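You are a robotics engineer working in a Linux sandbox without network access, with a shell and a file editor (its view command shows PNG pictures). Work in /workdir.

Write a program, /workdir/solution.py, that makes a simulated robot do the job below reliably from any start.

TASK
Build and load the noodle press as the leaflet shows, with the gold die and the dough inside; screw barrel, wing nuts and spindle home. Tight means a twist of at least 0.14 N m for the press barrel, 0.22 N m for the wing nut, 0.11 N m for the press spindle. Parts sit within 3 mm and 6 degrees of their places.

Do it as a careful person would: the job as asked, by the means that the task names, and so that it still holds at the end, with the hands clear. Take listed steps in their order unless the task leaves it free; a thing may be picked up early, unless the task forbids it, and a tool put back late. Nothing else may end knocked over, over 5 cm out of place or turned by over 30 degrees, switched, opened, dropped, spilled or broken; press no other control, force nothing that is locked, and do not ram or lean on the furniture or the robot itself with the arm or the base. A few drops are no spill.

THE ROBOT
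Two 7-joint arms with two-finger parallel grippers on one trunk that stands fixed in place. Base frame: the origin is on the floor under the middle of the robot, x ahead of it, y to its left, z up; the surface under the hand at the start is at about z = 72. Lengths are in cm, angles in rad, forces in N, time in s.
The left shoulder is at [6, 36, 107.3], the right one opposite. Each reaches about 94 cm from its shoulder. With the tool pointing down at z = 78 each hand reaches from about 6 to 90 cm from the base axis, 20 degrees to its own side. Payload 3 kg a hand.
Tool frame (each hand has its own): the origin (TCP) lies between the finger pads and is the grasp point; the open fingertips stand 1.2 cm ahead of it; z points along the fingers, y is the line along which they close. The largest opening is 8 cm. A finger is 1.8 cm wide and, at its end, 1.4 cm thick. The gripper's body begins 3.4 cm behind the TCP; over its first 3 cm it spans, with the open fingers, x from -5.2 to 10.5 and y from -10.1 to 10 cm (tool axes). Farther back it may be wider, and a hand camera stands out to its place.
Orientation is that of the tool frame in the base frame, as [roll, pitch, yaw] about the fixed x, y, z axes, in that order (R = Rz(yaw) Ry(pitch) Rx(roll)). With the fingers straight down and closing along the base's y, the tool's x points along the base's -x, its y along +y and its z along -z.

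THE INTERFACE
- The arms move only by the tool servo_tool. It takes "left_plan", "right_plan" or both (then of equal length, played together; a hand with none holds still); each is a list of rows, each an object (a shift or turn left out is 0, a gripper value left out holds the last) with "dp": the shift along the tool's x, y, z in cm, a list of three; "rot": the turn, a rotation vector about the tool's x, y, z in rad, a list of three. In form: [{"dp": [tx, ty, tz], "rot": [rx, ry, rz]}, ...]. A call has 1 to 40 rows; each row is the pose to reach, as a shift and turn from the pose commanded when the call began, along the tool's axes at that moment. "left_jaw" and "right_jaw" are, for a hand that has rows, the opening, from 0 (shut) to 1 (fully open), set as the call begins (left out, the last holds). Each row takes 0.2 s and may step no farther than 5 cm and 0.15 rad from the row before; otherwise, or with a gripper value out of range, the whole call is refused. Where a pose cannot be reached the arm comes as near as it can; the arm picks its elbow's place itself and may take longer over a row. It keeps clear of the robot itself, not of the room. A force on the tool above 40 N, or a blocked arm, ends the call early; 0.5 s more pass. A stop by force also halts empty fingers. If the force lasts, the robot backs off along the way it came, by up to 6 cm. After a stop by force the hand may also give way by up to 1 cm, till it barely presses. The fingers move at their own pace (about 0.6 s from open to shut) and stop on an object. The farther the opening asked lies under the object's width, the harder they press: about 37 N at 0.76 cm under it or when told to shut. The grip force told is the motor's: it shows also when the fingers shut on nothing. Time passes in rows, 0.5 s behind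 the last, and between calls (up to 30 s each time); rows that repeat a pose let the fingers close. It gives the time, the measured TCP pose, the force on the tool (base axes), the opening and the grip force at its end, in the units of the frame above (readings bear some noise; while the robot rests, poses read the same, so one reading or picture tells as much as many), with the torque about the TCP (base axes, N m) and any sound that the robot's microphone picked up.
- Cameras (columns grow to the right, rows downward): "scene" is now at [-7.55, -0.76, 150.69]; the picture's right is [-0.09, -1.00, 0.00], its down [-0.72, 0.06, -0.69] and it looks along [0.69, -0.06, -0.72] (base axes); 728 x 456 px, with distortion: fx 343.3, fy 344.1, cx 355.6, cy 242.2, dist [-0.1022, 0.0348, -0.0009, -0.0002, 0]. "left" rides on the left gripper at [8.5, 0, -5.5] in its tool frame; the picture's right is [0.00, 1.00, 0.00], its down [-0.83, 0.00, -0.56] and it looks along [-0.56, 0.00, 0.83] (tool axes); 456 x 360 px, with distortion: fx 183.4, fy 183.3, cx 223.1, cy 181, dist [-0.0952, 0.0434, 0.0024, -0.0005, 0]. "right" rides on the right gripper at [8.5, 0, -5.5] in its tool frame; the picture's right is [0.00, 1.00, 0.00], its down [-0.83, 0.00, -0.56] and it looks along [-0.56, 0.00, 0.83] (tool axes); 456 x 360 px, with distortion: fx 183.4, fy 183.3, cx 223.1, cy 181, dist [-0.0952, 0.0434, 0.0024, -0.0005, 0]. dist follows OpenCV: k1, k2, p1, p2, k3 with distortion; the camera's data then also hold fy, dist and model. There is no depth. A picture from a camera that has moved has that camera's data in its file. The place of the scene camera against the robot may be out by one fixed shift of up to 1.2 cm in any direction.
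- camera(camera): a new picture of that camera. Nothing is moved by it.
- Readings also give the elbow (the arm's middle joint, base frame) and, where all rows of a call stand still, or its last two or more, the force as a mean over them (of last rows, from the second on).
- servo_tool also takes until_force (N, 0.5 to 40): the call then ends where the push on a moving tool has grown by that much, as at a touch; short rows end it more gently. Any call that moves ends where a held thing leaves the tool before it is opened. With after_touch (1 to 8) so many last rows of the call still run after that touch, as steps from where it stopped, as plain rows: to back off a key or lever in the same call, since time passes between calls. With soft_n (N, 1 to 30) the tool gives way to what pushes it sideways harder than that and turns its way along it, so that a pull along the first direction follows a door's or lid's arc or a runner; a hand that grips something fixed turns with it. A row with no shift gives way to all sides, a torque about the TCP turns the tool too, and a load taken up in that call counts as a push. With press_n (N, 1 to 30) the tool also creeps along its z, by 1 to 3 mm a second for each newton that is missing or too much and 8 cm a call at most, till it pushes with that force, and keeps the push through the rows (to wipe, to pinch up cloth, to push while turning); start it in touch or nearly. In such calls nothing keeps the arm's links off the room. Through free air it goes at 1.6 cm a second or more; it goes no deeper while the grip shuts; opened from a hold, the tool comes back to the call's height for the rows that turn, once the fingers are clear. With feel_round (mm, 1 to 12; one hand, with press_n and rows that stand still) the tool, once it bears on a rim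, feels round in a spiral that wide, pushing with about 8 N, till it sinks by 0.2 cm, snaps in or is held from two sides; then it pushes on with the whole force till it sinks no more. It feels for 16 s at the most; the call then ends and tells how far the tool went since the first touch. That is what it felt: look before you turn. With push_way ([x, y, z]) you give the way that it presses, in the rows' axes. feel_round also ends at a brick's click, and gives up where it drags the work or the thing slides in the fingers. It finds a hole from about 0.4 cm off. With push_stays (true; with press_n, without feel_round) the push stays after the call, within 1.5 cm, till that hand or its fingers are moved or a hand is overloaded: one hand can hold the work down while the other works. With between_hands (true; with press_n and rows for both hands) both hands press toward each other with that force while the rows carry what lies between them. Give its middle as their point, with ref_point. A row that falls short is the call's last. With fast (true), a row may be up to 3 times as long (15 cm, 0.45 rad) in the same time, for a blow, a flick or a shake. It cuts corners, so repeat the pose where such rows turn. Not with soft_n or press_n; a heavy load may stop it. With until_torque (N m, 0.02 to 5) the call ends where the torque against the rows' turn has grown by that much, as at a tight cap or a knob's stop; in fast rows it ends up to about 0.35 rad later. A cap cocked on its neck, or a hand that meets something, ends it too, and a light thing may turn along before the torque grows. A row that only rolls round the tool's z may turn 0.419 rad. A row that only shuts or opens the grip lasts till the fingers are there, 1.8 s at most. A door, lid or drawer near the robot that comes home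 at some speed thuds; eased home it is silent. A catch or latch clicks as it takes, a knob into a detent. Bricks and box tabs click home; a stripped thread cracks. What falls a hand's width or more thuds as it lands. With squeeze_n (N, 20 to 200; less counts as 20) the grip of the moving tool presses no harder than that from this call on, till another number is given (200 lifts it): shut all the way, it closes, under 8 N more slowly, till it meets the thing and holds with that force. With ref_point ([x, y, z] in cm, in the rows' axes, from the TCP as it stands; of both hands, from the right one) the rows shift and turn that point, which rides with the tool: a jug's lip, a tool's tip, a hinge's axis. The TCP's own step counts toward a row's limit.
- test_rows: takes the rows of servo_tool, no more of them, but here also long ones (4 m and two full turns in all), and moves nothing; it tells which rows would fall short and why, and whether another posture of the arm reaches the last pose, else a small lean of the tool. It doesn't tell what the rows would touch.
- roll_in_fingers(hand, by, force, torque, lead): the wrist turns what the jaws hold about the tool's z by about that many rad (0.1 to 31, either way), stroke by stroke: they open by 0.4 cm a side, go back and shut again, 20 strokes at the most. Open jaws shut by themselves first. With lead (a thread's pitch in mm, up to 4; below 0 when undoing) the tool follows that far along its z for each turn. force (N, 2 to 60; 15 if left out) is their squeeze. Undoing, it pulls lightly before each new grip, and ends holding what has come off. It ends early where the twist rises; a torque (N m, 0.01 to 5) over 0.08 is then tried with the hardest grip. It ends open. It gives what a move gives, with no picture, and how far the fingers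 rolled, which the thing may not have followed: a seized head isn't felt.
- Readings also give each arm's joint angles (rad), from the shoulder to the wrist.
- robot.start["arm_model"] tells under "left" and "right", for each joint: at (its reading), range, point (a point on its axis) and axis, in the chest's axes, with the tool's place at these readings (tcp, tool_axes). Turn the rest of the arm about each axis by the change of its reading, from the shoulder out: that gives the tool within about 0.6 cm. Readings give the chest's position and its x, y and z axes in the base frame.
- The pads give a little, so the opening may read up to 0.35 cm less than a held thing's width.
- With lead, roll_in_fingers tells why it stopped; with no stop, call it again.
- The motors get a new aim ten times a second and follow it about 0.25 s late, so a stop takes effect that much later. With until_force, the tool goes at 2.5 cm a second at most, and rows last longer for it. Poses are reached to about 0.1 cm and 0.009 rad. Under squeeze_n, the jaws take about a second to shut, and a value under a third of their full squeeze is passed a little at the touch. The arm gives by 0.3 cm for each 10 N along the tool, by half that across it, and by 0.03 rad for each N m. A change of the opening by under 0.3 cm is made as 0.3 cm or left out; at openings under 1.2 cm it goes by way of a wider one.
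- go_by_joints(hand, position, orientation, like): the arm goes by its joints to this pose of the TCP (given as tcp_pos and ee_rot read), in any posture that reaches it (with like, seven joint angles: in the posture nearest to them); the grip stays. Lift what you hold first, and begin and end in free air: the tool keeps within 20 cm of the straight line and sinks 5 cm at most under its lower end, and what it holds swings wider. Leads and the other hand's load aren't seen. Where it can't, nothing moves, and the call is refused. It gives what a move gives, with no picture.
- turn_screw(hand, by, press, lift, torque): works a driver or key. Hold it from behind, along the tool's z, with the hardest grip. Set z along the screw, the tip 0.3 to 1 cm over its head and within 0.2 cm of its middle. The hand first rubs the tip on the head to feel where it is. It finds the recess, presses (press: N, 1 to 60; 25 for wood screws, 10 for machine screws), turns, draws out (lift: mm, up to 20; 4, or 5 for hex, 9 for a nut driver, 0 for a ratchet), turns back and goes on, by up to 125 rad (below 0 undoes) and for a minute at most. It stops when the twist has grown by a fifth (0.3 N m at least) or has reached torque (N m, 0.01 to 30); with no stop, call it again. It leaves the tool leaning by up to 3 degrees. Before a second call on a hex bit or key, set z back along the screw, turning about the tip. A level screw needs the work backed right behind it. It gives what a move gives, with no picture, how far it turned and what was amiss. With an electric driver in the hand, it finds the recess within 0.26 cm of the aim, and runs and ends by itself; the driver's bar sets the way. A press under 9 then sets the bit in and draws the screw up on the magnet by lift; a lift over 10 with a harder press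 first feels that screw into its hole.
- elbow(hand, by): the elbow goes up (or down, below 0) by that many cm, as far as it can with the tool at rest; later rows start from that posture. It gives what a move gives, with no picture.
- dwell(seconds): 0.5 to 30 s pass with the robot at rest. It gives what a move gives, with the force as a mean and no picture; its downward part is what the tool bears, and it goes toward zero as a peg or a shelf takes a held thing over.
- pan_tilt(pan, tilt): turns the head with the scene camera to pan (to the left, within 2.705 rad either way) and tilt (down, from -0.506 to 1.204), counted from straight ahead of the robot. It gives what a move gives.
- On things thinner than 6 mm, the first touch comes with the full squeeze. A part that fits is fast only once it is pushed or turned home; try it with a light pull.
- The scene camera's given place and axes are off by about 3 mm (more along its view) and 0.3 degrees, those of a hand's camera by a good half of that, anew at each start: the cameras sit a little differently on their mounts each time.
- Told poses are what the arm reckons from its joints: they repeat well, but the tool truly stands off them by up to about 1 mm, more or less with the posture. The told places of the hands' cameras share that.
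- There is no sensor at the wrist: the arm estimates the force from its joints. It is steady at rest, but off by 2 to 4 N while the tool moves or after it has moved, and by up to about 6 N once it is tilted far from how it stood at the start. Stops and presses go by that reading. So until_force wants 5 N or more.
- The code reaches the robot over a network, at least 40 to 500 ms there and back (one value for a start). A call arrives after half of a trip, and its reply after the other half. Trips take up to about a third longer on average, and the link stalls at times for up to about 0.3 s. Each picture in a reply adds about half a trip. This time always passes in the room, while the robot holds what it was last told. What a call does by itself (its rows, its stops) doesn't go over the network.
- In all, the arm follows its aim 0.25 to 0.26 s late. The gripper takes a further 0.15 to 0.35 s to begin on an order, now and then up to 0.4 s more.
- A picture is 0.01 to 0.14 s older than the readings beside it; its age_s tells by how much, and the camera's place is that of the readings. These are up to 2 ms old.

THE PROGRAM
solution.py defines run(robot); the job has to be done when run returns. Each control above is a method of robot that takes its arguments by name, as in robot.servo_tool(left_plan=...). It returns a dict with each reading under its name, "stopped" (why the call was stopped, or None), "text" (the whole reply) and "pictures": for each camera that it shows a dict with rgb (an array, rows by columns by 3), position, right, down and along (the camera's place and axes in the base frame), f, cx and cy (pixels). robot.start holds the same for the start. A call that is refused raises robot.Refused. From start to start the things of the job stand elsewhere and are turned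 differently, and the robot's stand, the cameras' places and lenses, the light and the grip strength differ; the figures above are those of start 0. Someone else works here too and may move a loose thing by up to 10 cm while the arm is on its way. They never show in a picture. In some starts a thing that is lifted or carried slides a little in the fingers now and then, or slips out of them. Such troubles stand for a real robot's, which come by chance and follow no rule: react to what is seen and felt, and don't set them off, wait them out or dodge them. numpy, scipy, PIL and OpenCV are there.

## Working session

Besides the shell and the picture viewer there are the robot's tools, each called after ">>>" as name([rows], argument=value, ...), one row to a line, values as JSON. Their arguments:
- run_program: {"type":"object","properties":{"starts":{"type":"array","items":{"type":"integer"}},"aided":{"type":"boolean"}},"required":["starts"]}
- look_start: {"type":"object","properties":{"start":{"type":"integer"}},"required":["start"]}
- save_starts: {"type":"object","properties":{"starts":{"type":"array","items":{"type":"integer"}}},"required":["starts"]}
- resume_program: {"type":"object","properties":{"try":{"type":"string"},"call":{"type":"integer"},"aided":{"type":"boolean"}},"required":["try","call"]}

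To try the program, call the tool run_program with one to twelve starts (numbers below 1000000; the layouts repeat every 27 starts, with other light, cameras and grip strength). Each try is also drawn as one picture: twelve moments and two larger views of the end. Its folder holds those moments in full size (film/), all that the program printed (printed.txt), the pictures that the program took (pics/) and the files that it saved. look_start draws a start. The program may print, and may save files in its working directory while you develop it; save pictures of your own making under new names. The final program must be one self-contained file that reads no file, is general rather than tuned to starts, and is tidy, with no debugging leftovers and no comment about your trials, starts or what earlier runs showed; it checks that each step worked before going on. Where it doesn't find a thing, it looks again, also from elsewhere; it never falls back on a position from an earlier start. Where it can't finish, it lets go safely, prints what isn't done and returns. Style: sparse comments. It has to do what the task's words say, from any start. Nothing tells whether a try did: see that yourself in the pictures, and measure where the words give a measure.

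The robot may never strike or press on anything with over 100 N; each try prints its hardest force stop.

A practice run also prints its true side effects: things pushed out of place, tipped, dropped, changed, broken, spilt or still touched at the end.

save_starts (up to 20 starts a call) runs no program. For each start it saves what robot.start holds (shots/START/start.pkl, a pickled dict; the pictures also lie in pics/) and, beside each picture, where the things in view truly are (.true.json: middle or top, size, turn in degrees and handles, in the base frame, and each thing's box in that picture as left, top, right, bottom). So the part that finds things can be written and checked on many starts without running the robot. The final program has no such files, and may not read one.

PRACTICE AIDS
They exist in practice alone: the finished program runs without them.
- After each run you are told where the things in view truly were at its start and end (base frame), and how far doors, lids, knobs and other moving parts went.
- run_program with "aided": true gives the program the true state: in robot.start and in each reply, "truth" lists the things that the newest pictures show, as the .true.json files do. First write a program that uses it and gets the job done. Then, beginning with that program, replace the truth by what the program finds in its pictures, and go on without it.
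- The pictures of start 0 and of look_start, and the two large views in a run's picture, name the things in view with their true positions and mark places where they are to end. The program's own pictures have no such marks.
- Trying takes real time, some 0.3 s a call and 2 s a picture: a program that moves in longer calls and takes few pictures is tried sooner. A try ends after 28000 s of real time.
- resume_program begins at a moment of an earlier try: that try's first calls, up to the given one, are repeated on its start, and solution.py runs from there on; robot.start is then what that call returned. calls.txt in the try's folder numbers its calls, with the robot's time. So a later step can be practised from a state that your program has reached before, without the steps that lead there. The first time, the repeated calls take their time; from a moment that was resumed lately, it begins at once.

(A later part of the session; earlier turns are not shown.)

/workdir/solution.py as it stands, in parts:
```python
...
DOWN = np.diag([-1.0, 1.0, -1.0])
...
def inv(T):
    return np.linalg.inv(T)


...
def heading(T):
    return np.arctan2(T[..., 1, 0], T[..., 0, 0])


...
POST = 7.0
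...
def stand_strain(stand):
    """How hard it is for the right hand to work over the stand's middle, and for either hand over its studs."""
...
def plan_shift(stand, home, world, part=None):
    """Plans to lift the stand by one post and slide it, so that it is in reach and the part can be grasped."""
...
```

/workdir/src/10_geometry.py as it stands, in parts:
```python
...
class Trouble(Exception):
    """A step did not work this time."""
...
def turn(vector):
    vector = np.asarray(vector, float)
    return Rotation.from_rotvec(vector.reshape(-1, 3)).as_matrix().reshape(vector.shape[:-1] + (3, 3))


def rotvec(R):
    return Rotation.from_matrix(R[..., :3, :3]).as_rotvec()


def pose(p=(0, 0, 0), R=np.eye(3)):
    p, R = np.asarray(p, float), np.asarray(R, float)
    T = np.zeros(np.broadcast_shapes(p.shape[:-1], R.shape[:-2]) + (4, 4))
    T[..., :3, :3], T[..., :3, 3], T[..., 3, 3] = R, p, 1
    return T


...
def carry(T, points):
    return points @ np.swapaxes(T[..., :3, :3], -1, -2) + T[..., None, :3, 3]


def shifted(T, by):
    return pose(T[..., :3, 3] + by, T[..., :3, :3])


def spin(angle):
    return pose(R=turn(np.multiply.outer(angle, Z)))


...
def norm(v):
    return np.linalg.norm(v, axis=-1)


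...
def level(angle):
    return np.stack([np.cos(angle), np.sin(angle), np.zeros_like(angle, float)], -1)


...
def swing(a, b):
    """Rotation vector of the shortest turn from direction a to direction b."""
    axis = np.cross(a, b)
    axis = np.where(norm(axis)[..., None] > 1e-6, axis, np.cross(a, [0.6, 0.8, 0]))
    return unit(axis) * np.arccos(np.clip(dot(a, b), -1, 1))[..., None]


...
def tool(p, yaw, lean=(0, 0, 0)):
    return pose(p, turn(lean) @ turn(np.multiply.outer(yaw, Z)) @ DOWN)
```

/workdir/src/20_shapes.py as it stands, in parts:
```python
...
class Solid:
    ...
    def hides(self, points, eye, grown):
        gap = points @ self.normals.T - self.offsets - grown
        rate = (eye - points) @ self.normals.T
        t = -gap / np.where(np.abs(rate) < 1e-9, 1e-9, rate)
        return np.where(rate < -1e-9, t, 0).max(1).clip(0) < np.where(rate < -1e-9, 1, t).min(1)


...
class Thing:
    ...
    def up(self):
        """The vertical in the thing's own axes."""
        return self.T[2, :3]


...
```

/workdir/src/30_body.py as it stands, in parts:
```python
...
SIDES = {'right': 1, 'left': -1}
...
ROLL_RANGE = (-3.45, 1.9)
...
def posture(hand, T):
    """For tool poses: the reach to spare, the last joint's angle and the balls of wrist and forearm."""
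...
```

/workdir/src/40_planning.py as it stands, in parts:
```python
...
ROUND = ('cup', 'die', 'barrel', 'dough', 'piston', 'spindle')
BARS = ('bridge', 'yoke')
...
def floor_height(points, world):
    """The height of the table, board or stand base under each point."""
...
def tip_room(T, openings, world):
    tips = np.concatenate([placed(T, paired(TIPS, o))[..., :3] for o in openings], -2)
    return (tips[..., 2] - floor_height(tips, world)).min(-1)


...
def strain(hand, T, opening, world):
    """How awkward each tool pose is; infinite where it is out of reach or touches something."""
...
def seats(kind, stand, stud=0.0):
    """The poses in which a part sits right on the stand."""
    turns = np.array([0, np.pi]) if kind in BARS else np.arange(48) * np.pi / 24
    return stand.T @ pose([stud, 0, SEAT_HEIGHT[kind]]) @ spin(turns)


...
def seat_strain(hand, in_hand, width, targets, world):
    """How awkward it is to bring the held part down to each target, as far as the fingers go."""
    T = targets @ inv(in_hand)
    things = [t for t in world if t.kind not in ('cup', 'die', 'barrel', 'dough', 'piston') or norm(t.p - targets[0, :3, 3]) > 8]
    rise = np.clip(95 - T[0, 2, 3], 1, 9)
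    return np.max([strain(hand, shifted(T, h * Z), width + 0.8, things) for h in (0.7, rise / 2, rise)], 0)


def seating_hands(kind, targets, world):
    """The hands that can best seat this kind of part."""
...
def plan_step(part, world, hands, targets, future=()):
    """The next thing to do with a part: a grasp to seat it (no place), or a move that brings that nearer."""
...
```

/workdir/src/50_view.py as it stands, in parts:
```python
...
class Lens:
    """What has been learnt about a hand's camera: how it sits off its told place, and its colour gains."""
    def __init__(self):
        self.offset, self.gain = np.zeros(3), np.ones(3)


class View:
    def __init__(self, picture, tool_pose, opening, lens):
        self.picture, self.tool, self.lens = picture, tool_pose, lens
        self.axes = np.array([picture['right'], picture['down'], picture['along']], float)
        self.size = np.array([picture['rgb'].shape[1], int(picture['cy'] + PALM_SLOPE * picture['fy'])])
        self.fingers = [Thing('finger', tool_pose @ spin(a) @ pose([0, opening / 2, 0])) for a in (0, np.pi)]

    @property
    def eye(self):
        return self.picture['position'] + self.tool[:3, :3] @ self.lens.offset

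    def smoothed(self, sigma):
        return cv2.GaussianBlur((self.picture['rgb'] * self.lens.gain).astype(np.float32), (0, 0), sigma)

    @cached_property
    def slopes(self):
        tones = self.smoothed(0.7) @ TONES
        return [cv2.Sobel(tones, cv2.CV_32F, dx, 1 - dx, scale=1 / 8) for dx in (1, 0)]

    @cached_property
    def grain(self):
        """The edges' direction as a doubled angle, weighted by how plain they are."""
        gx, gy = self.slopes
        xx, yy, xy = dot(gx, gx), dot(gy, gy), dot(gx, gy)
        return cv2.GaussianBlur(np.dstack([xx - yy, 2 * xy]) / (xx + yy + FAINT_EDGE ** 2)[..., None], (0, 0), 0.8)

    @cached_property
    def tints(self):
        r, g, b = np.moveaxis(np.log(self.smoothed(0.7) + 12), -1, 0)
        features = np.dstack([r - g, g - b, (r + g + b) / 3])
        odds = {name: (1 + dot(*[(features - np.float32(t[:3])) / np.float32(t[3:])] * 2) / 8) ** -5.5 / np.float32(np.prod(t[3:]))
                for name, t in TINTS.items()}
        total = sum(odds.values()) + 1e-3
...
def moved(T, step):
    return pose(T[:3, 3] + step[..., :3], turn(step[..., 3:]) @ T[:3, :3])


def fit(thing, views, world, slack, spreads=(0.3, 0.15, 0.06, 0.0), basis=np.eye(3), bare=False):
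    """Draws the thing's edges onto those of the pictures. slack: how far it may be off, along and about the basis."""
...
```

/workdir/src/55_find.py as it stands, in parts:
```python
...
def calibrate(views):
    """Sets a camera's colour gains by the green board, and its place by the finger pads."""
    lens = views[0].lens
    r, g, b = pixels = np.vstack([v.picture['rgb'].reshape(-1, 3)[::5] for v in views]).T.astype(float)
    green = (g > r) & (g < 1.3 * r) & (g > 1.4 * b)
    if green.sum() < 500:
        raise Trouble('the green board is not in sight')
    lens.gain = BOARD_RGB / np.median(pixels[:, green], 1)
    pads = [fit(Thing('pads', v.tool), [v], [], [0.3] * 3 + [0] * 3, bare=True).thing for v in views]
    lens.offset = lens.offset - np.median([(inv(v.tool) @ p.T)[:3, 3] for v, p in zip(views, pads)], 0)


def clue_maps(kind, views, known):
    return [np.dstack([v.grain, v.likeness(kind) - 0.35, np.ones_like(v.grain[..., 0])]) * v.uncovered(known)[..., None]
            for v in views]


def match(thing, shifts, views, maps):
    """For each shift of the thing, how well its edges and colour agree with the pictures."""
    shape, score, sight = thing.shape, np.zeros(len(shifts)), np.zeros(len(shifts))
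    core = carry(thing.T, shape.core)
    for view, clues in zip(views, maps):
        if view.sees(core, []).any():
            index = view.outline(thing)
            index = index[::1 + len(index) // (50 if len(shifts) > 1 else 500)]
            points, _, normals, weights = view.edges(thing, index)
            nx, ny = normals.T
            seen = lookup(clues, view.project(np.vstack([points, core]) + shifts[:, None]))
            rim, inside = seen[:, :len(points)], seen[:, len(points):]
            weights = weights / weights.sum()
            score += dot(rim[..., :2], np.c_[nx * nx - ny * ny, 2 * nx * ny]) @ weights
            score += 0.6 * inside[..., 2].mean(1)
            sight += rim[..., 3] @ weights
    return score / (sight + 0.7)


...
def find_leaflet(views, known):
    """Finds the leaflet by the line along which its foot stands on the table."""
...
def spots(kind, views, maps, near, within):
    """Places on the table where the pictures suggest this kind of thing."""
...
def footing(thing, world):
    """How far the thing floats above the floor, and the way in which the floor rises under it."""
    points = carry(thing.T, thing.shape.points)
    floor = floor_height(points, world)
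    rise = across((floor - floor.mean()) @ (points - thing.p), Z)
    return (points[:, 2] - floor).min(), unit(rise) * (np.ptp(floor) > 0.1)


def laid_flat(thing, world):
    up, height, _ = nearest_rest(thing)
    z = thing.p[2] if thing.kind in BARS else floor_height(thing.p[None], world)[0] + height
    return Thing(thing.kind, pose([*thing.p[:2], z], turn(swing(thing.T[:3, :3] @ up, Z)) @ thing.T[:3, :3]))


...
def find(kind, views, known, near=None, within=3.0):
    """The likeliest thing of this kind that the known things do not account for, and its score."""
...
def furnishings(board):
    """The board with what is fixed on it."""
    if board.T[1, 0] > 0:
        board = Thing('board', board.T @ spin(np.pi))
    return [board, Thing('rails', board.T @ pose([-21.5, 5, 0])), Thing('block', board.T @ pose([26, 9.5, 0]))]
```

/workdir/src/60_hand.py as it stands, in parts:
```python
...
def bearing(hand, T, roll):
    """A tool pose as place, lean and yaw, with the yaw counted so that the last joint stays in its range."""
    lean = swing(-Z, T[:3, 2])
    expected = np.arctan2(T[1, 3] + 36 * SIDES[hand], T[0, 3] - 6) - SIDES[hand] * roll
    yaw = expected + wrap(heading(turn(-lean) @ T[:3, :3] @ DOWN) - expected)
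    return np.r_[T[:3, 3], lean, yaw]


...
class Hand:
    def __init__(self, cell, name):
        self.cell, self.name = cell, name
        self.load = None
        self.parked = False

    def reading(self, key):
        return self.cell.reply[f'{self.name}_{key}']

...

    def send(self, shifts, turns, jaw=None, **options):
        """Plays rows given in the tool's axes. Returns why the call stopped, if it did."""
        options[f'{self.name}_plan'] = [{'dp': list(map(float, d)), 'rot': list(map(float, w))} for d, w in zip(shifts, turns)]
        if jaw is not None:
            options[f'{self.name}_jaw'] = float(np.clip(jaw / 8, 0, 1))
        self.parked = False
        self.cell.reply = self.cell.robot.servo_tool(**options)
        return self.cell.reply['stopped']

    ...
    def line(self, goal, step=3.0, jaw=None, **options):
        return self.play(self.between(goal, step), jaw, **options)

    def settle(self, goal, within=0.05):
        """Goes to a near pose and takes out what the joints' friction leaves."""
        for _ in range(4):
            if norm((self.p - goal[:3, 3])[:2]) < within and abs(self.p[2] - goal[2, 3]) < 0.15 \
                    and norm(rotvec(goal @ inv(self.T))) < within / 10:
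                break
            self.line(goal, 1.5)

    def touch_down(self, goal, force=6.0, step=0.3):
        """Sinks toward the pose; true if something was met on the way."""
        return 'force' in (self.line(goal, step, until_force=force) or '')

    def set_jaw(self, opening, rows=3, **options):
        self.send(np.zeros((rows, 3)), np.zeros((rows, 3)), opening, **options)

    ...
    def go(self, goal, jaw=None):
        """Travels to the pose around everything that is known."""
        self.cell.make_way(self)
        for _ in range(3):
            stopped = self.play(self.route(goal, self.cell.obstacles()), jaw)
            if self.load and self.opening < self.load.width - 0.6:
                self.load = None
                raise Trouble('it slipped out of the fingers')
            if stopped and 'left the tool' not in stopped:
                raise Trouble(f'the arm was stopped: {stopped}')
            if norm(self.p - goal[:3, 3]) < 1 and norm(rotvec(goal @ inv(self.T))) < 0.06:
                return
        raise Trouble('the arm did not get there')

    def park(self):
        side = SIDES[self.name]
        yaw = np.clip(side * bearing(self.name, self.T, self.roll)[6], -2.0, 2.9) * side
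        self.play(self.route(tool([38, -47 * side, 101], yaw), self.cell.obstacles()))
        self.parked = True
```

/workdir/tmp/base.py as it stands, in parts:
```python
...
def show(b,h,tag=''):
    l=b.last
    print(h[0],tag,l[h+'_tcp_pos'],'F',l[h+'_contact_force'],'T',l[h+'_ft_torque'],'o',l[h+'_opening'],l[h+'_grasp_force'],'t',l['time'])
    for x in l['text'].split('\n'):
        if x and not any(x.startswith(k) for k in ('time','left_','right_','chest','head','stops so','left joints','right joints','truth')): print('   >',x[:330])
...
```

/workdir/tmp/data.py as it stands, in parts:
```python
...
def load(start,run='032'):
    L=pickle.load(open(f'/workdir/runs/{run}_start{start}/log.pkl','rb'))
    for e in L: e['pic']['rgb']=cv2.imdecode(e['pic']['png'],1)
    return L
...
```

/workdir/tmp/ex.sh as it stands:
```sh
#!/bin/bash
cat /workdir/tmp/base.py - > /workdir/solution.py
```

```bash
cd /workdir && python3 - <<'P'
import re
p='src/55_find.py'; s=open(p).read()
s=s.replace("    return score / (sight + 0.7)\n","    return score / (sight + min(0.7, 0.2 * len(views)))\n")
open(p,'w').write(s)
p='src/50_view.py'; s=open(p).read()
s=s.replace("self.offset, self.gain = np.zeros(3), np.ones(3)","self.offset, self.gain, self.calibrated = np.zeros(3), np.ones(3), False")
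open(p,'w').write(s)
p='src/55_find.py'; s=open(p).read()
s=s.replace("for v, p in zip(views, pads)], 0)\n","for v, p in zip(views, pads)], 0)\n    lens.calibrated = True\n")
open(p,'w').write(s)
p='src/60_hand.py'; s=open(p).read()
s=s.replace("""        self.cell, self.name = cell, name
        self.load = None
        self.parked = False
""","""        self.cell, self.name, self.lens = cell, name, Lens()
        self.load = self.grasp = None
        self.parked = False
""")
s=s.replace("""    def send(self, shifts""","""    @property
    def twist(self):
        \"\"\"The torque against a clockwise turn.\"\"\"
        return self.reading('ft_torque')[2]

    @property
    def held(self):
        return Thing(self.load.kind, self.T @ self.load.T)

    def look(self):
        picture = self.cell.robot.camera(camera=self.name)['pictures'][self.name]
        return View(picture, self.T, self.opening, self.lens)

    def check_hold(self):
        if self.load and (self.opening < self.grasp.hold.width - 0.75 or self.reading('grasp_force') < 0.8):
            raise Trouble(f'the {self.load.kind} slipped in the fingers')

    def send(self, shifts""")
s=s.replace("""            if self.load and self.opening < self.load.width - 0.6:
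                self.load = None
                raise Trouble('it slipped out of the fingers')
""","""            self.check_hold()
""")
s=s.replace("def set_jaw(self, opening, rows=3, **options):","def set_jaw(self, opening, rows=2, **options):")
open(p,'w').write(s)
P
cat > src/70_cell.py <<'E'
# ---------------------------------------------------------------- keeping track of the work place

KIT = ('bridge', 'yoke', 'cup', 'piston', 'die', 'spindle', 'ribbon die', 'barrel', 'dough', 'nut', 'nut')
LEAST_SCORE = {**dict.fromkeys(('board', 'stand', *KIT), 0.5), 'die': 0.45, 'dough': 0.3, 'spindle': 0.32, 'ribbon die': 0.55}
CAMERA, CAMERA_SLOPE = np.array([8.5, 0, -5.5]), 0.594
LOOKOUTS = {'left': [(59, 20, 0.33), (69, 22, 0.42), (67, 7, 0.42), (59, 2, 0.33)],
            'right': [(59, -19, 0.33), (68, -17, 0.42), (69, -40, 0.42), (59, -42, 0.33)]}


def aimed(eye, yaw, slope):
    """The tool pose that puts the camera at eye, looking along yaw at this slope from the vertical."""
    R = turn(np.multiply.outer(yaw, Z)) @ turn(np.multiply.outer(CAMERA_SLOPE - slope, Y)) @ DOWN
    return pose(eye - R @ CAMERA, R)


def best_fit(thing, steps, views, world, slack, basis=np.eye(3)):
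    """The best of the fits that start from where the thing is expected, and from these steps away."""
    starts = [Thing(thing.kind, moved(thing.T, np.kron(np.eye(2), basis) @ step)) for step in np.vstack([np.zeros(6), *steps])]
    fits = [fit(start, views, world, slack, basis=basis) for start in starts]
    return max(fits, key=lambda f: f.share + 0.03 * (f is fits[0]))


class Cell:
    def __init__(self, robot):
        self.robot, self.reply = robot, robot.start
        self.hands = {name: Hand(self, name) for name in SIDES}
        self.fixed, self.built, self.loose = [], [], []
        self.stand = self.home = None

    def obstacles(self, *without):
        return [t for t in (*self.fixed, self.stand, *self.built, *self.loose) if t and t not in without]

    def make_way(self, hand):
        for other in self.hands.values():
            if other is not hand and not other.parked:
                other.park()

    def seated(self, kind):
        return next(t for t in self.built if t.kind == kind)

    def missing(self):
        kinds = list(KIT)
        for thing in self.built + self.loose:
            kinds.remove(thing.kind)
        return kinds

    def overview(self):
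        views = []
        for hand in sorted(self.hands.values(), key=lambda h: (h.parked, h.name)):
            taken = []
            for x, y, slope in LOOKOUTS[hand.name]:
                hand.go(aimed(np.array([x, y, 105]), 0, slope), 8)
                taken.append(hand.look())
            if not hand.lens.calibrated:
                calibrate(taken)
            views += taken
        return views

    def survey(self):
        """Finds the stand and all loose parts anew."""
        views = self.overview()
        if not self.stand:
            board, score = find('board', views, [])
            if score < LEAST_SCORE['board']:
                raise Trouble('the board was not found')
            fixed = furnishings(board)
            stand, score = find('stand', views, fixed)
            if score < LEAST_SCORE['stand']:
                raise Trouble('the stand was not found')
            self.fixed, self.stand, self.home = fixed + find_leaflet(views, [*fixed, stand]), stand, stand.p.copy()
        self.loose = []
        for kind in self.missing():
            thing, score = find(kind, views, self.obstacles())
            note('survey', kind, score, thing)
            if score >= LEAST_SCORE[kind]:
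                self.loose.append(thing)
        for kind in self.missing():
            self.search_closely(kind, views)

    def search_closely(self, kind, views):
        for spot in spots(kind, views, clue_maps(kind, views, self.obstacles()), None, 0):
            spot = spot + (floor_height(spot[None], self.obstacles())[0] + 1.5) * Z
            thing, score = find(kind, self.look_at(spot, 2), self.obstacles(), spot)
            note('closely', kind, score, thing)
            if score >= LEAST_SCORE[kind]:
                self.loose.append(thing)
                return

    def look_at(self, point, count=1, hands=SIDES, through=()):
        """Views of a point from near by, each from another side."""
        yaw, slope, far = (a.ravel() for a in np.meshgrid(np.arange(24) * np.pi / 12, (0.2, 0.4, 0.6, 0.8), (15, 19, 24)))
        eyes = point - far[:, None] * (np.sin(slope)[:, None] * level(yaw) - np.cos(slope)[:, None] * Z)
        T, cost, views = aimed(eyes, yaw, slope), 0.6 * far + 5 * np.abs(slope - 0.5), []
        for thing in self.obstacles(*through):
            local = carry(inv(thing.T), np.vstack([point, eyes]))
            cost += 10 * np.any([solid.hides(local[1:], local[0], 0.8) for solid in thing.shape.solids], 0)
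        for _ in range(count):
            costs = {hand: cost + 3 * strain(hand.name, T, 8.0, self.obstacles()) + 4 * hand.parked
                     + np.abs(posture(hand.name, T)[1] - hand.roll) for hand in map(self.hands.get, hands)}
            hand = min(costs, key=lambda h: costs[h].min())
            best = costs[hand].argmin()
            if np.isfinite(costs[hand][best]):
                hand.go(T[best], 8)
                views.append(hand.look())
                cost += 2 * (7 - norm(eyes - eyes[best])).clip(0)
        return views

    def locate(self, part, views, within):
        known = self.obstacles(part)
        if part.p[2] < 78 and not (part.kind == 'spindle' and part.up[2] > 0.9):
            return find(part.kind, views, known, part.p, within + 3 * (part.kind in BARS))
        result = best_fit(part, np.outer([-0.35, 0.35], np.eye(6)[5]), views, known, [0.3, 0.3, 0.3, 0.03, 0.03, 0.2])
        return result.thing, result.share

    def inspect(self, part, grasp):
        """Looks at the part from above the grasp and corrects its pose. False if it is not where it was."""
        hand, least, views = self.hands[grasp.hand], LEAST_SCORE[part.kind], []
        for rise, opening in ((11, 8), (5, grasp.opening)):
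            hand.go(shifted(grasp.T, rise * Z), opening)
            views.append(hand.look())
            thing, score = self.locate(part, views[-1:], 2.5)
            note('look', part.kind, score, thing)
            if score < least:
                thing, score = self.locate(part, views[-1:], 12)
                note('wide', part.kind, score, thing)
            if score >= least and norm(thing.p - part.p) > 1.5:
                part.T = thing.T
                return False
        thing, score = self.locate(part, views, 2.5)
        note('both', part.kind, score, thing)
        if score < least:
            self.survey()
            return False
        part.T = thing.T
        return True

    def follow_stand(self, views, world, slack=0.25):
        """Corrects the pose of the stand, and with it that of the parts on it."""
        result = fit(self.stand, views, [t for t in world if t is not self.stand], [slack, slack, 0.06, 0, 0, slack / 10],
                     (1.2 * slack, 0.6 * slack, 0.15, 0.06, 0.0))
        note('stand', 'stand', result.share, result.thing, result.sight)
        motion = shifted(result.thing.T, (self.stand.p - result.thing.p) * Z) @ inv(self.stand.T)
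        for thing in (self.stand, *self.built):
            thing.T = motion @ thing.T
        return result.share

    def follow_load(self, hand, view):
        """Corrects how the part sits in the fingers."""
        slides = [sign * step for sign in (-1, 1) for step in np.diag([0.6, 0, 0.6, 0, 0.15, 0])[[0, 2, 4]]]
        result = best_fit(hand.held, slides, [view], [], [0.25, 0.04, 0.1, 0.005, 0.03, 0.05], hand.T[:3, :3])
        note('held', hand.load.kind, result.share, result.thing, result.sight, (inv(hand.T) @ result.thing.T - hand.load.T)[:3, 3])
        hand.load.T = inv(hand.T) @ result.thing.T


E
cat > src/75_handling.py <<'E'
# ---------------------------------------------------------------- taking and putting down

DOUGH_GRIP = 2.47
LIGHT_GRIP, FULL_GRIP = 20, 200


def adapted(move, before, part):
    """The move for the part as it really lies, or None if it has to be planned again."""
    axis = 2 if part.kind in ROUND else slice(0, 3)
    choices = before @ spin(np.array([0, np.pi]))
    before = min(choices, key=lambda T: np.abs(T[:3, axis] - part.T[:3, axis]).max())
    if move.grasp.cost > 9 or np.abs(before[:3, axis] - part.T[:3, axis]).max() > 0.06 or norm(before[:3, 3] - part.p) > 0.5:
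        return None
    change = rotvec(part.T @ inv(before)) * Z if part.kind not in ROUND else swing(before[:3, 2], part.T[:3, 2]) * Z
    return move._replace(grasp=move.grasp._replace(T=pose(part.p, turn(change)) @ pose(-before[:3, 3]) @ move.grasp.T))


def take(cell, part, plan):
    """Plans a move, checks it from near by and lifts the part. Returns the move, or None if nothing was lifted."""
    move = plan()
    for attempt in range(4):
        if move is None:
            clear_way(cell, part)
            return None
        before, seen_from = part.T, move.grasp
        if not cell.inspect(part, seen_from):
            return None
        move = adapted(move, before, part) or plan()
        if move and (attempt or move.grasp.hand == seen_from.hand):
            note('move', part.kind, move.cost, part, move.grasp.hand, move.grasp.hold, move.place is not None and move.place[:3, 3])
            grip(cell, part, move.grasp)
            return move


def grip(cell, part, grasp):
    hand = cell.hands[grasp.hand]
    hand.go(shifted(grasp.T, 5 * Z), grasp.opening)
    on_floor = tip_room(grasp.T, (grasp.opening, grasp.hold.width), cell.obstacles()) < 0.15
    for force in (6, 9):
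        hand.touch_down(shifted(grasp.T, -0.3 * on_floor * Z), force, 0.4)
        if hand.p[2] < grasp.T[2, 3] + 0.4:
            break
    else:
        raise Trouble(f'the fingers did not get down beside the {part.kind}')
    if part.kind == 'dough':
        hand.set_jaw(DOUGH_GRIP, 4, squeeze_n=LIGHT_GRIP)
    else:
        hand.set_jaw(0, 3, squeeze_n=LIGHT_GRIP if part.kind == 'cup' else FULL_GRIP)
    note('grip', part.kind, hand.opening, None, hand.reading('grasp_force'), hand.p - grasp.T[:3, 3])
    if abs(hand.opening - grasp.hold.width) > 0.6 or hand.reading('grasp_force') < 1:
        hand.set_jaw(max(grasp.opening, hand.opening + 0.5))
        raise Trouble(f'the fingers did not close on the {part.kind} as planned')
    in_hand = inv(hand.T) @ grasp.T @ grasp.in_hand
    in_hand[1, 3] = grasp.in_hand[1, 3]
    hand.load, hand.grasp = Thing(part.kind, in_hand), grasp
    cell.loose.remove(part)
    hand.line(shifted(hand.T, 4.5 * Z), 1.5)
    hand.check_hold()


def release(hand, opening, rise):
    """Lets go, withdraws upward and returns the part as it was left."""
    part = hand.held
    hand.set_jaw(opening, 3)
    hand.load = None
    hand.line(shifted(hand.T, rise * Z), 2.5)
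    return part


def put_down(cell, hand, place):
    kind, resting = hand.load.kind, place @ hand.grasp.in_hand
    if kind == 'spindle' and resting[2, 2] > 0.9:
        return stand_in_block(cell, hand, resting)
    hand.go(shifted(place, 2 * Z))
    hand.touch_down(shifted(place, (0 if kind == 'dough' else -0.3) * Z), 5.5, 0.25)
    part = laid_flat(release(hand, hand.grasp.opening, 5), cell.obstacles())
    part.T[2, 3] -= footing(part, cell.obstacles())[0] * (kind in BARS)
    cell.loose.append(part)
    return part


def stand_in_block(cell, hand, resting):
    block = next(t for t in cell.fixed if t.kind == 'block')
    hand.go(shifted(resting @ inv(hand.load.T), 5 * Z))
    view = hand.look()
    cell.follow_load(hand, view)
    result = fit(block, [view], [*cell.obstacles(block), hand.held], [0.2, 0.2, 0.06, 0, 0, 0.01])
    note('block', 'block', result.share, result.thing, result.sight)
    block.T[:2, 3] = result.thing.p[:2]
    lower(hand, upright_at(hand.held, block.p + 3.15 * Z), 2.75, 1.7, 0.0)
    part = release(hand, hand.grasp.opening, 5)
    cell.loose.append(Thing('spindle', upright_at(part, block.p + 3.15 * Z)))
    return cell.loose[-1]


def upright_at(part, p):
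    return pose(p, turn(swing(part.T[:3, 2], Z)) @ part.T[:3, :3])


def lower(hand, seat, rim, entered, deepest):
    """Lowers the held part toward its seat, trying round about where it catches. The heights are above the seat."""
    offsets = [np.zeros(3), *(0.14 * level(np.arange(6) * np.pi / 3)), *(0.28 * level(np.arange(10) * np.pi / 5))]
    for offset in offsets:
        goal = shifted(seat @ inv(hand.load.T), offset)
        hand.settle(shifted(goal, (rim + 0.4) * Z))
        hand.touch_down(shifted(goal, deepest * Z), 6, 0.2 if rim < 4 else 0.35)
        hand.check_hold()
        rim = hand.held.p[2] - seat[2, 3]
        note('lower', hand.load.kind, rim, hand.held, offset, hand.reading('contact_force'))
        if rim < entered:
            return
        hand.line(shifted(hand.T, 0.4 * Z))
    raise Trouble(f'the {hand.load.kind} did not go into its place')


def bring(cell, kind, stud):
    """Gets a part into a hand, held so that it can be seated."""
    part = None
    for _ in range(8):
        targets = seats(kind, cell.stand, stud)
        if part not in cell.loose:
            part = nearest_loose(cell, kind, targets[0, :3, 3])
        hands = seating_hands(kind, targets, cell.obstacles(part))
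        move = take(cell, part, lambda: plan_step(part, cell.obstacles(part), hands, targets))
        if move and move.place is None:
            return cell.hands[move.grasp.hand]
        if move:
            part = put_down(cell, cell.hands[move.grasp.hand], move.place)
    raise Trouble(f'the {kind} could not be taken the right way')


def nearest_loose(cell, kind, point):
    if not any(t.kind == kind for t in cell.loose):
        cell.survey()
    if not any(t.kind == kind for t in cell.loose):
        raise Trouble(f'the {kind} was not found')
    return min((t for t in cell.loose if t.kind == kind), key=lambda t: norm(t.p - point))


def shift_stand(cell, move):
    hand = cell.hands[move.grasp.hand]
    hand.go(shifted(move.grasp.T, 6 * Z), move.grasp.opening)
    cell.follow_stand([hand.look()], cell.obstacles())
    start = cell.stand.T @ inv(move.grasp.in_hand)
    hand.settle(shifted(start, 5 * Z), 0.1)
    if hand.touch_down(start, 9, 0.5) and hand.p[2] > start[2, 3] + 0.5:
        raise Trouble('the fingers did not get down beside the post')
    hand.set_jaw(0, 3, squeeze_n=FULL_GRIP)
    hand.line(shifted(start, 1.2 * Z), 0.4)
    hand.line(shifted(move.place, 1.2 * Z), 0.5)
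    hand.line(shifted(hand.T, (start[2, 3] - hand.p[2]) * Z), 0.3)
    note('shift', 'stand', hand.opening, None, hand.reading('contact_force'), hand.p - move.place[:3, 3])
    cell.stand.T = move.place @ move.grasp.in_hand
    hand.set_jaw(move.grasp.opening + 1, 3)
    hand.line(shifted(hand.T, 6 * Z), 2)
    cell.follow_stand(cell.look_at(cell.stand.p + 6 * Z, 2, [hand.name]), cell.obstacles(), 1.5)


def clear_way(cell, part):
    raise Trouble(f'there is no way to take the {part.kind}')


E
cat > src/80_steps.py <<'E'
# ---------------------------------------------------------------- the steps of the leaflet

# above the seat: where the part first meets the press, under which it counts as in, and how deep it is led
Descent = namedtuple('Descent', 'onto rim entered deepest')
DESCENTS = {
    'cup': Descent(None, 0.4, 0.6, -0.3), 'bridge': Descent(None, 11.7, 0.6, -0.3), 'die': Descent('bridge', 0.6, 0.5, 0.1),
    'barrel': Descent('bridge', 1.1, 0.9, 0.2), 'dough': Descent('barrel', 4.8, 4.0, 3.6),
    'piston': Descent('barrel', 1.6, 0.9, 0.25), 'yoke': Descent(None, 2.7, 0.5, -0.3), 'nut': Descent(None, 1.5, 1.1, 0.4),
    'spindle': Descent('yoke', 1.5, 1.3, 0.0)}


def sweep(hand, p, opening, world):
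    """The widest range of yaws in which the hand can turn about the vertical through p, from its anticlockwise end."""
    side = SIDES[hand.name]
    yaws = np.sort(np.arctan2(p[1] + 36 * side, p[0] - 6) - side * np.linspace(*ROLL_RANGE, 108))[::-1]
    cost = strain(hand.name, tool(p, yaws), opening, world)
    runs = [list(run) for free, run in itertools.groupby(range(len(yaws)), lambda i: cost[i] < cost.min() + 14) if free]
    if not runs:
        raise Trouble('the hand cannot turn over the press')
    longest = max(runs, key=len)
    return yaws[longest[0]], yaws[longest[-1]]


def choose_seat(cell, hand, stud):
    kind = hand.load.kind
    targets = seats(kind, cell.stand, stud)
    T = targets @ inv(hand.load.T)
    cost = seat_strain(hand.name, hand.load.T, hand.grasp.hold.width, targets, cell.obstacles())
    roll = posture(hand.name, T)[1]
    if kind in ('nut', 'spindle'):
        cost += 3 * SIDES[hand.name] * roll
    else:
        cost += 0.5 * np.abs(roll - hand.roll)
    if not np.isfinite(cost.min()):
        raise Trouble(f'the {kind} cannot be brought to its place')
    return cost.argmin()


def seat(cell, hand, stud):
    """Carries the held part over its place, measures both there and lowers it. Returns the pose of the seat."""
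    kind, choice = hand.load.kind, choose_seat(cell, hand, stud)
    descent = DESCENTS[kind]

    def target():
        T = seats(kind, cell.stand, stud)[choice]
        return pose([*cell.seated(descent.onto).p[:2], T[2, 3]], T[:3, :3]) if descent.onto else T

    for rise in (3.0, 0.8):
        hand.go(shifted(target() @ inv(hand.load.T), (descent.rim + rise) * Z))
        view = hand.look()
        cell.follow_load(hand, view)
        cell.follow_stand([view], [*cell.obstacles(), hand.held])
    lower(hand, target(), *descent[1:])
    return target()


def twirl(hand, angle, pace, jaw=None, toward=None, **options):
    """Turns the hand clockwise about its own axis, after the fingers have moved."""
    share = np.r_[np.zeros(3 * (jaw is not None)), np.linspace(0, 1, int(np.ceil(abs(angle) / pace)) + 1)[1:]]
    shift = np.zeros(3) if toward is None else carry(inv(hand.T), toward[None])[0]
    return hand.send(np.outer(share, shift), np.outer(share, angle * Z), jaw, **options)


def screw_barrel(cell, hand, place):
    centre = place[:3, 3] + 2.9 * Z
    first, last = sweep(hand, centre, 5.2, cell.obstacles())
    note('sweep', 'barrel', first, None, last)
    turned = 0
    while turned < 30:
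        hand.set_jaw(5.2)
        hand.line(tool(centre, bearing(hand.name, hand.T, hand.roll)[6]))
        twirl(hand, bearing(hand.name, hand.T, hand.roll)[6] - first, 0.4)
        hand.settle(tool(centre, first))
        hand.set_jaw(0, 3, squeeze_n=LIGHT_GRIP)
        twirl(hand, first - last, 0.2)
        turned += first - last
        note('stroke', 'barrel', turned, None, hand.twist, hand.opening, hand.reading('contact_force'))
        if hand.twist > 0.2:
            break


def screw_nut(cell, hand, place):
    centre = place[:3, 3]
    first, last = sweep(hand, centre + 0.3 * Z, 4.7, cell.obstacles())
    note('sweep', 'nut', first, None, last)
    yaw = bearing(hand.name, hand.T, hand.roll)[6]
    twirl(hand, yaw - last, 0.4, press_n=4)
    wings = bearing(hand.name, hand.T, hand.roll)[6] + np.pi / 2
    start = first - (first - wings) % np.pi
    hand.set_jaw(5, squeeze_n=LIGHT_GRIP)
    hand.line(tool(centre + 0.85 * Z, last))
    note('fork', 'nut', start, None, wings, yaw)
    for stroke in range(16):
        at = centre + max(0.3, 0.85 - 0.06 * stroke) * Z
        twirl(hand, bearing(hand.name, hand.T, hand.roll)[6] - start, 0.4, 4.7, at)
        stopped = twirl(hand, np.pi + 0.5, 0.4, 1.9, at, until_torque=0.8)
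        note('stroke', 'nut', stroke, None, hand.twist, hand.opening, hand.reading('grasp_force'), stopped)
        start = start


E

```

```text
(no output)
```

```bash
cd /workdir && python3 - <<'P'
p='src/80_steps.py'; s=open(p).read()
s=s[:s.index('def twirl(')]+'''def twirl(hand, angle, pace, jaw=None, at=None, **options):
    """Turns the hand clockwise about its own axis, once the fingers have moved and it stands at the point."""
    waits = 3 * (jaw is not None or at is not None)
    angles = np.r_[np.zeros(waits), np.linspace(0, angle, int(np.ceil(abs(angle) / pace)) + 1)[1:]]
    shift = np.zeros(3) if at is None else carry(inv(hand.T), at[None])[0]
    return hand.send([shift] * len(angles), np.outer(angles, Z), jaw, **options)


def centre_over(hand, point, yaw, opening):
    twirl(hand, hand.yaw - yaw, 0.4, opening, point)
    hand.settle(tool(point, yaw), 0.06)


def screw_barrel(cell, hand, barrel):
    centre = barrel.p + 2.9 * Z
    first, last = sweep(hand, centre, 5.2, cell.obstacles(barrel))
    note('sweep', 'barrel', first, None, last)
    for stroke in range(int(32 / (first - last))):
        centre_over(hand, centre, first, 5.2)
        hand.set_jaw(0, 3, squeeze_n=LIGHT_GRIP)
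        twirl(hand, first - last, 0.2)
        note('stroke', 'barrel', stroke, None, hand.twist, hand.opening, hand.reading('contact_force'))
        if hand.twist > 0.2:
            break
    for _ in range(3):
        twirl(hand, 0.04, 0.1)
        note('more', 'barrel', hand.twist, None)


def screw_nut(cell, hand, nut):
    first, last = sweep(hand, nut.p + 0.3 * Z, 4.7, cell.obstacles(nut))
    note('sweep', 'nut', first, None, last, hand.yaw)
    centre_over(hand, np.r_[nut.p[:2], hand.p[2]], hand.yaw, 4.7)
    hand.set_jaw(0, 3, squeeze_n=LIGHT_GRIP)
    twirl(hand, hand.yaw - last - (first - 1.22 - last) % np.pi, 0.4, press_n=4)
    for stroke in range(16):
        centre = nut.p + max(0.3, 0.85 - 0.06 * stroke) * Z
        twirl(hand, hand.yaw - first, 0.4, 4.7, centre)
        stopped = twirl(hand, np.pi, 0.4, 1.9, centre, until_torque=0.8)
        note('stroke', 'nut', stroke, None, hand.twist, hand.opening, hand.reading('grasp_force'), stopped)
        if stopped or hand.reading('grasp_force') > 5 or hand.twist > 0.25:
            break
    hand.set_jaw(0, 3)
    for _ in range(8):
        twirl(hand, 0.06, 0.1)
        note('more', 'nut', hand.twist, None, hand.opening)
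        if hand.twist > 0.35:
            break


def screw_spindle(cell, hand, spindle):
    pass


SCREWS = {'barrel': screw_barrel, 'nut': screw_nut, 'spindle': screw_spindle}
STEPS = [('cup', 0), ('bridge', 0), ('die', 0), ('barrel', 0), ('dough', 0), ('piston', 0), ('yoke', 0),
         ('nut', POST), ('nut', -POST), ('spindle', 0)]


def install(cell, kind, stud):
    hand = bring(cell, kind, stud)
    part = Thing(kind, seat(cell, hand, stud))
    opening = min(hand.grasp.hold.width + 0.9, hand.grasp.hold.opening)
    hand.load = None
    cell.built.append(part)
    if kind in SCREWS:
        SCREWS[kind](cell, hand, part)
    hand.set_jaw(opening, 3)
    hand.line(shifted(hand.T, 5 * Z), 2.5)
    view = hand.look()
    note('seated', kind, 0, part)
    hand.line(shifted(hand.T, 5 * Z), 2.5, 8)
    view = hand.look()
    note('seated', kind, 0, part)


def recover(cell):
    for hand in cell.hands.values():
        hand.load = None
        if not hand.parked:
            hand.line(shifted(hand.T, 5 * Z), 2.5)
    cell.survey()


def prepare(cell):
    for _ in range(3):
        move = plan_shift(cell.stand, cell.home, cell.obstacles()) if stand_strain(cell.stand) > 3 else None
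        if move is None:
            break
        shift_stand(cell, move)


def run(robot):
    cell = Cell(robot)
    cell.survey()
    prepare(cell)
    for kind, stud in STEPS:
        for attempt in range(2):
            try:
                install(cell, kind, stud)
                break
            except Trouble as trouble:
                print(f'{kind}: {trouble}')
                if attempt:
                    return
                recover(cell)
'''
open(p,'w').write(s)
p='src/60_hand.py'; s=open(p).read()
s=s.replace("""    @property
    def twist(self):""","""    @property
    def yaw(self):
        return bearing(self.name, self.T, self.roll)[6]

    @property
    def twist(self):""")
s=s.replace("yaw = np.clip(side * bearing(self.name, self.T, self.roll)[6], -2.0, 2.9) * side","yaw = np.clip(side * self.yaw, -2.0, 2.9) * side")
open(p,'w').write(s)
P
cat > tmp/dev.py <<'E'


# ---- development only
import pickle, time, traceback
NAMES={'press bridge':'bridge','round-hole die':'die','ribbon die':'ribbon die','noodle cup':'cup','noodle dough roll':'dough','piston':'piston','press yoke':'yoke','press barrel':'barrel','wing nut':'nut','press spindle':'spindle','press stand':'stand','noodle press kit board':'board'}
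DEV=dict(log=[],truth=[],cell=None,calls=0)
np.set_printoptions(precision=2,suppress=True,linewidth=200)
def tl(r):
    T=r.get('truth') or []
    return T['things'] if isinstance(T,dict) else T
class Spy:
    def __init__(s,robot): s._r=robot; s.start=robot.start
    def __getattr__(s,n):
        f=getattr(s._r,n)
        def g(**k):
            DEV['calls']+=1
            r=f(**k)
            if n=='camera': DEV['last']=r
            elif r.get('stopped') and 'as much as was asked' not in r['stopped']: print('   > stop:',r['stopped'][:200])
            elif 'out of reach' in r.get('text',''): print('   >',[x[:200] for x in r['text'].split('\n') if 'out of reach' in x])
            return r
        return g
_look=Hand.look
def look(s):
    v=_look(s); L=tl(DEV['last']); p=dict(v.picture); p['png']=cv2.imencode('.png',p.pop('rgb'))[1]
    for t in L:
        DEV['truth']=[o for o in DEV['truth'] if o['name']!=t['name'] or (t['name']=='wing nut' and any(o is q for q in L))]+[t]
    DEV['log'].append(dict(hand=s.name,pic=p,truth=L,T=s.T,opening=s.opening,call=DEV['calls'],notes=[],lens=s.lens.__dict__,
        world=[(t.kind,t.T.copy()) for t in s.cell.obstacles()],load=s.load and (s.load.kind,s.load.T.copy())))
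    return v
Hand.look=look
def note(tag,kind,value,thing=None,*more):
    out='%4d #%d v%d %s %s %.2f'%(DEV['cell'].reply['time'],DEV['calls'],len(DEV['log'])-1,tag,kind,value)
    if thing is not None:
        out+=' %s t%.0f'%(thing.p,np.degrees(np.arccos(np.clip(thing.T[2,2],-1,1))))
        if kind in BARS+('stand',): out+=' y%.1f'%np.degrees(heading(thing.T))
        T=[t for t in DEV['truth'] if NAMES.get(t['name'])==kind]
        if T and tag not in('lower','move'):
            t=min(T,key=lambda t:norm(thing.p-t['centre'])); e=thing.p-t['centre']
            out+=' ERR %s t%d'%(e[:2] if kind=='stand' else e,t.get('tilt',-1))+(' y%d'%t.get('yaw',0) if kind in BARS+('stand',) else '')
        if DEV['log']: DEV['log'][-1]['notes'].append((tag,kind,thing.T.copy()))
    print(out,*[('%.2f'%m if isinstance(m,float) else 'hold%s'%((m.anchor,m.width,m.use),) if isinstance(m,Hold) else m) for m in more])
_init=Cell.__init__
def init(s,robot): _init(s,robot); DEV['cell']=s
Cell.__init__=init
_run=run
def run(robot):
    try: _run(Spy(robot))
    except Exception: print(traceback.format_exc()[-1500:])
    pickle.dump(DEV['log'],open('log.pkl','wb'))
E
cat > tmp/mkdev.sh <<'E'
cd /workdir; cat src/[0-8]*.py tmp/dev.py $1 > solution.py; python3 -m pyflakes solution.py 2>/dev/null; python3 -c "import ast;ast.parse(open('solution.py').read())"
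E
bash tmp/mkdev.sh; python3 -m pyflakes --version; python3 -c "
import solution"
```

```text
python3.13: No module named pyflakes
```

```bash
cd /workdir && cat >> tmp/dev.py <<'E'
_install=install
def install(cell,kind,stud):
    pack=lambda L:[(t.kind,t.T.copy()) for t in L]
    DEV.setdefault('states',{})[DEV['calls']]=dict(step=(kind,stud),fixed=pack(cell.fixed),built=pack(cell.built),loose=pack(cell.loose),stand=cell.stand.T.copy(),home=cell.home,
        hands={n:(h.parked,dict(h.lens.__dict__)) for n,h in cell.hands.items()})
    pickle.dump(DEV['states'],open('states.pkl','wb'))
    print('== %s at call %d'%(kind,DEV['calls']))
    return _install(cell,kind,stud)
E
cat > tmp/resume.py <<'E'
# usage: resume.py run_dir call [extra.py]  -> solution.py that goes on from that state
import sys,pickle,base64,subprocess
st=pickle.load(open(f'/workdir/runs/{sys.argv[1]}/states.pkl','rb'))[int(sys.argv[2])]
subprocess.run(['bash','/workdir/tmp/mkdev.sh']+sys.argv[3:])
open('/workdir/solution.py','a').write(f'''
import base64
_st=pickle.loads(base64.b64decode({base64.b64encode(pickle.dumps(st))!r}))
DEV['calls']={sys.argv[2]}
def _resume(cell):
    un=lambda L:[Thing(*t) for t in L]
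    cell.fixed,cell.built,cell.loose,cell.stand,cell.home=un(_st['fixed']),un(_st['built']),un(_st['loose']),Thing('stand',_st['stand']),_st['home']
    for n,(p,l) in _st['hands'].items(): cell.hands[n].parked=p; cell.hands[n].lens.__dict__.update(l)
    Cell.survey=_survey
_survey=Cell.survey; Cell.survey=_resume; prepare=lambda cell:None
STEPS=STEPS[STEPS.index(_st['step']):]
''')
E
bash tmp/mkdev.sh
```

```text
(no output)
```

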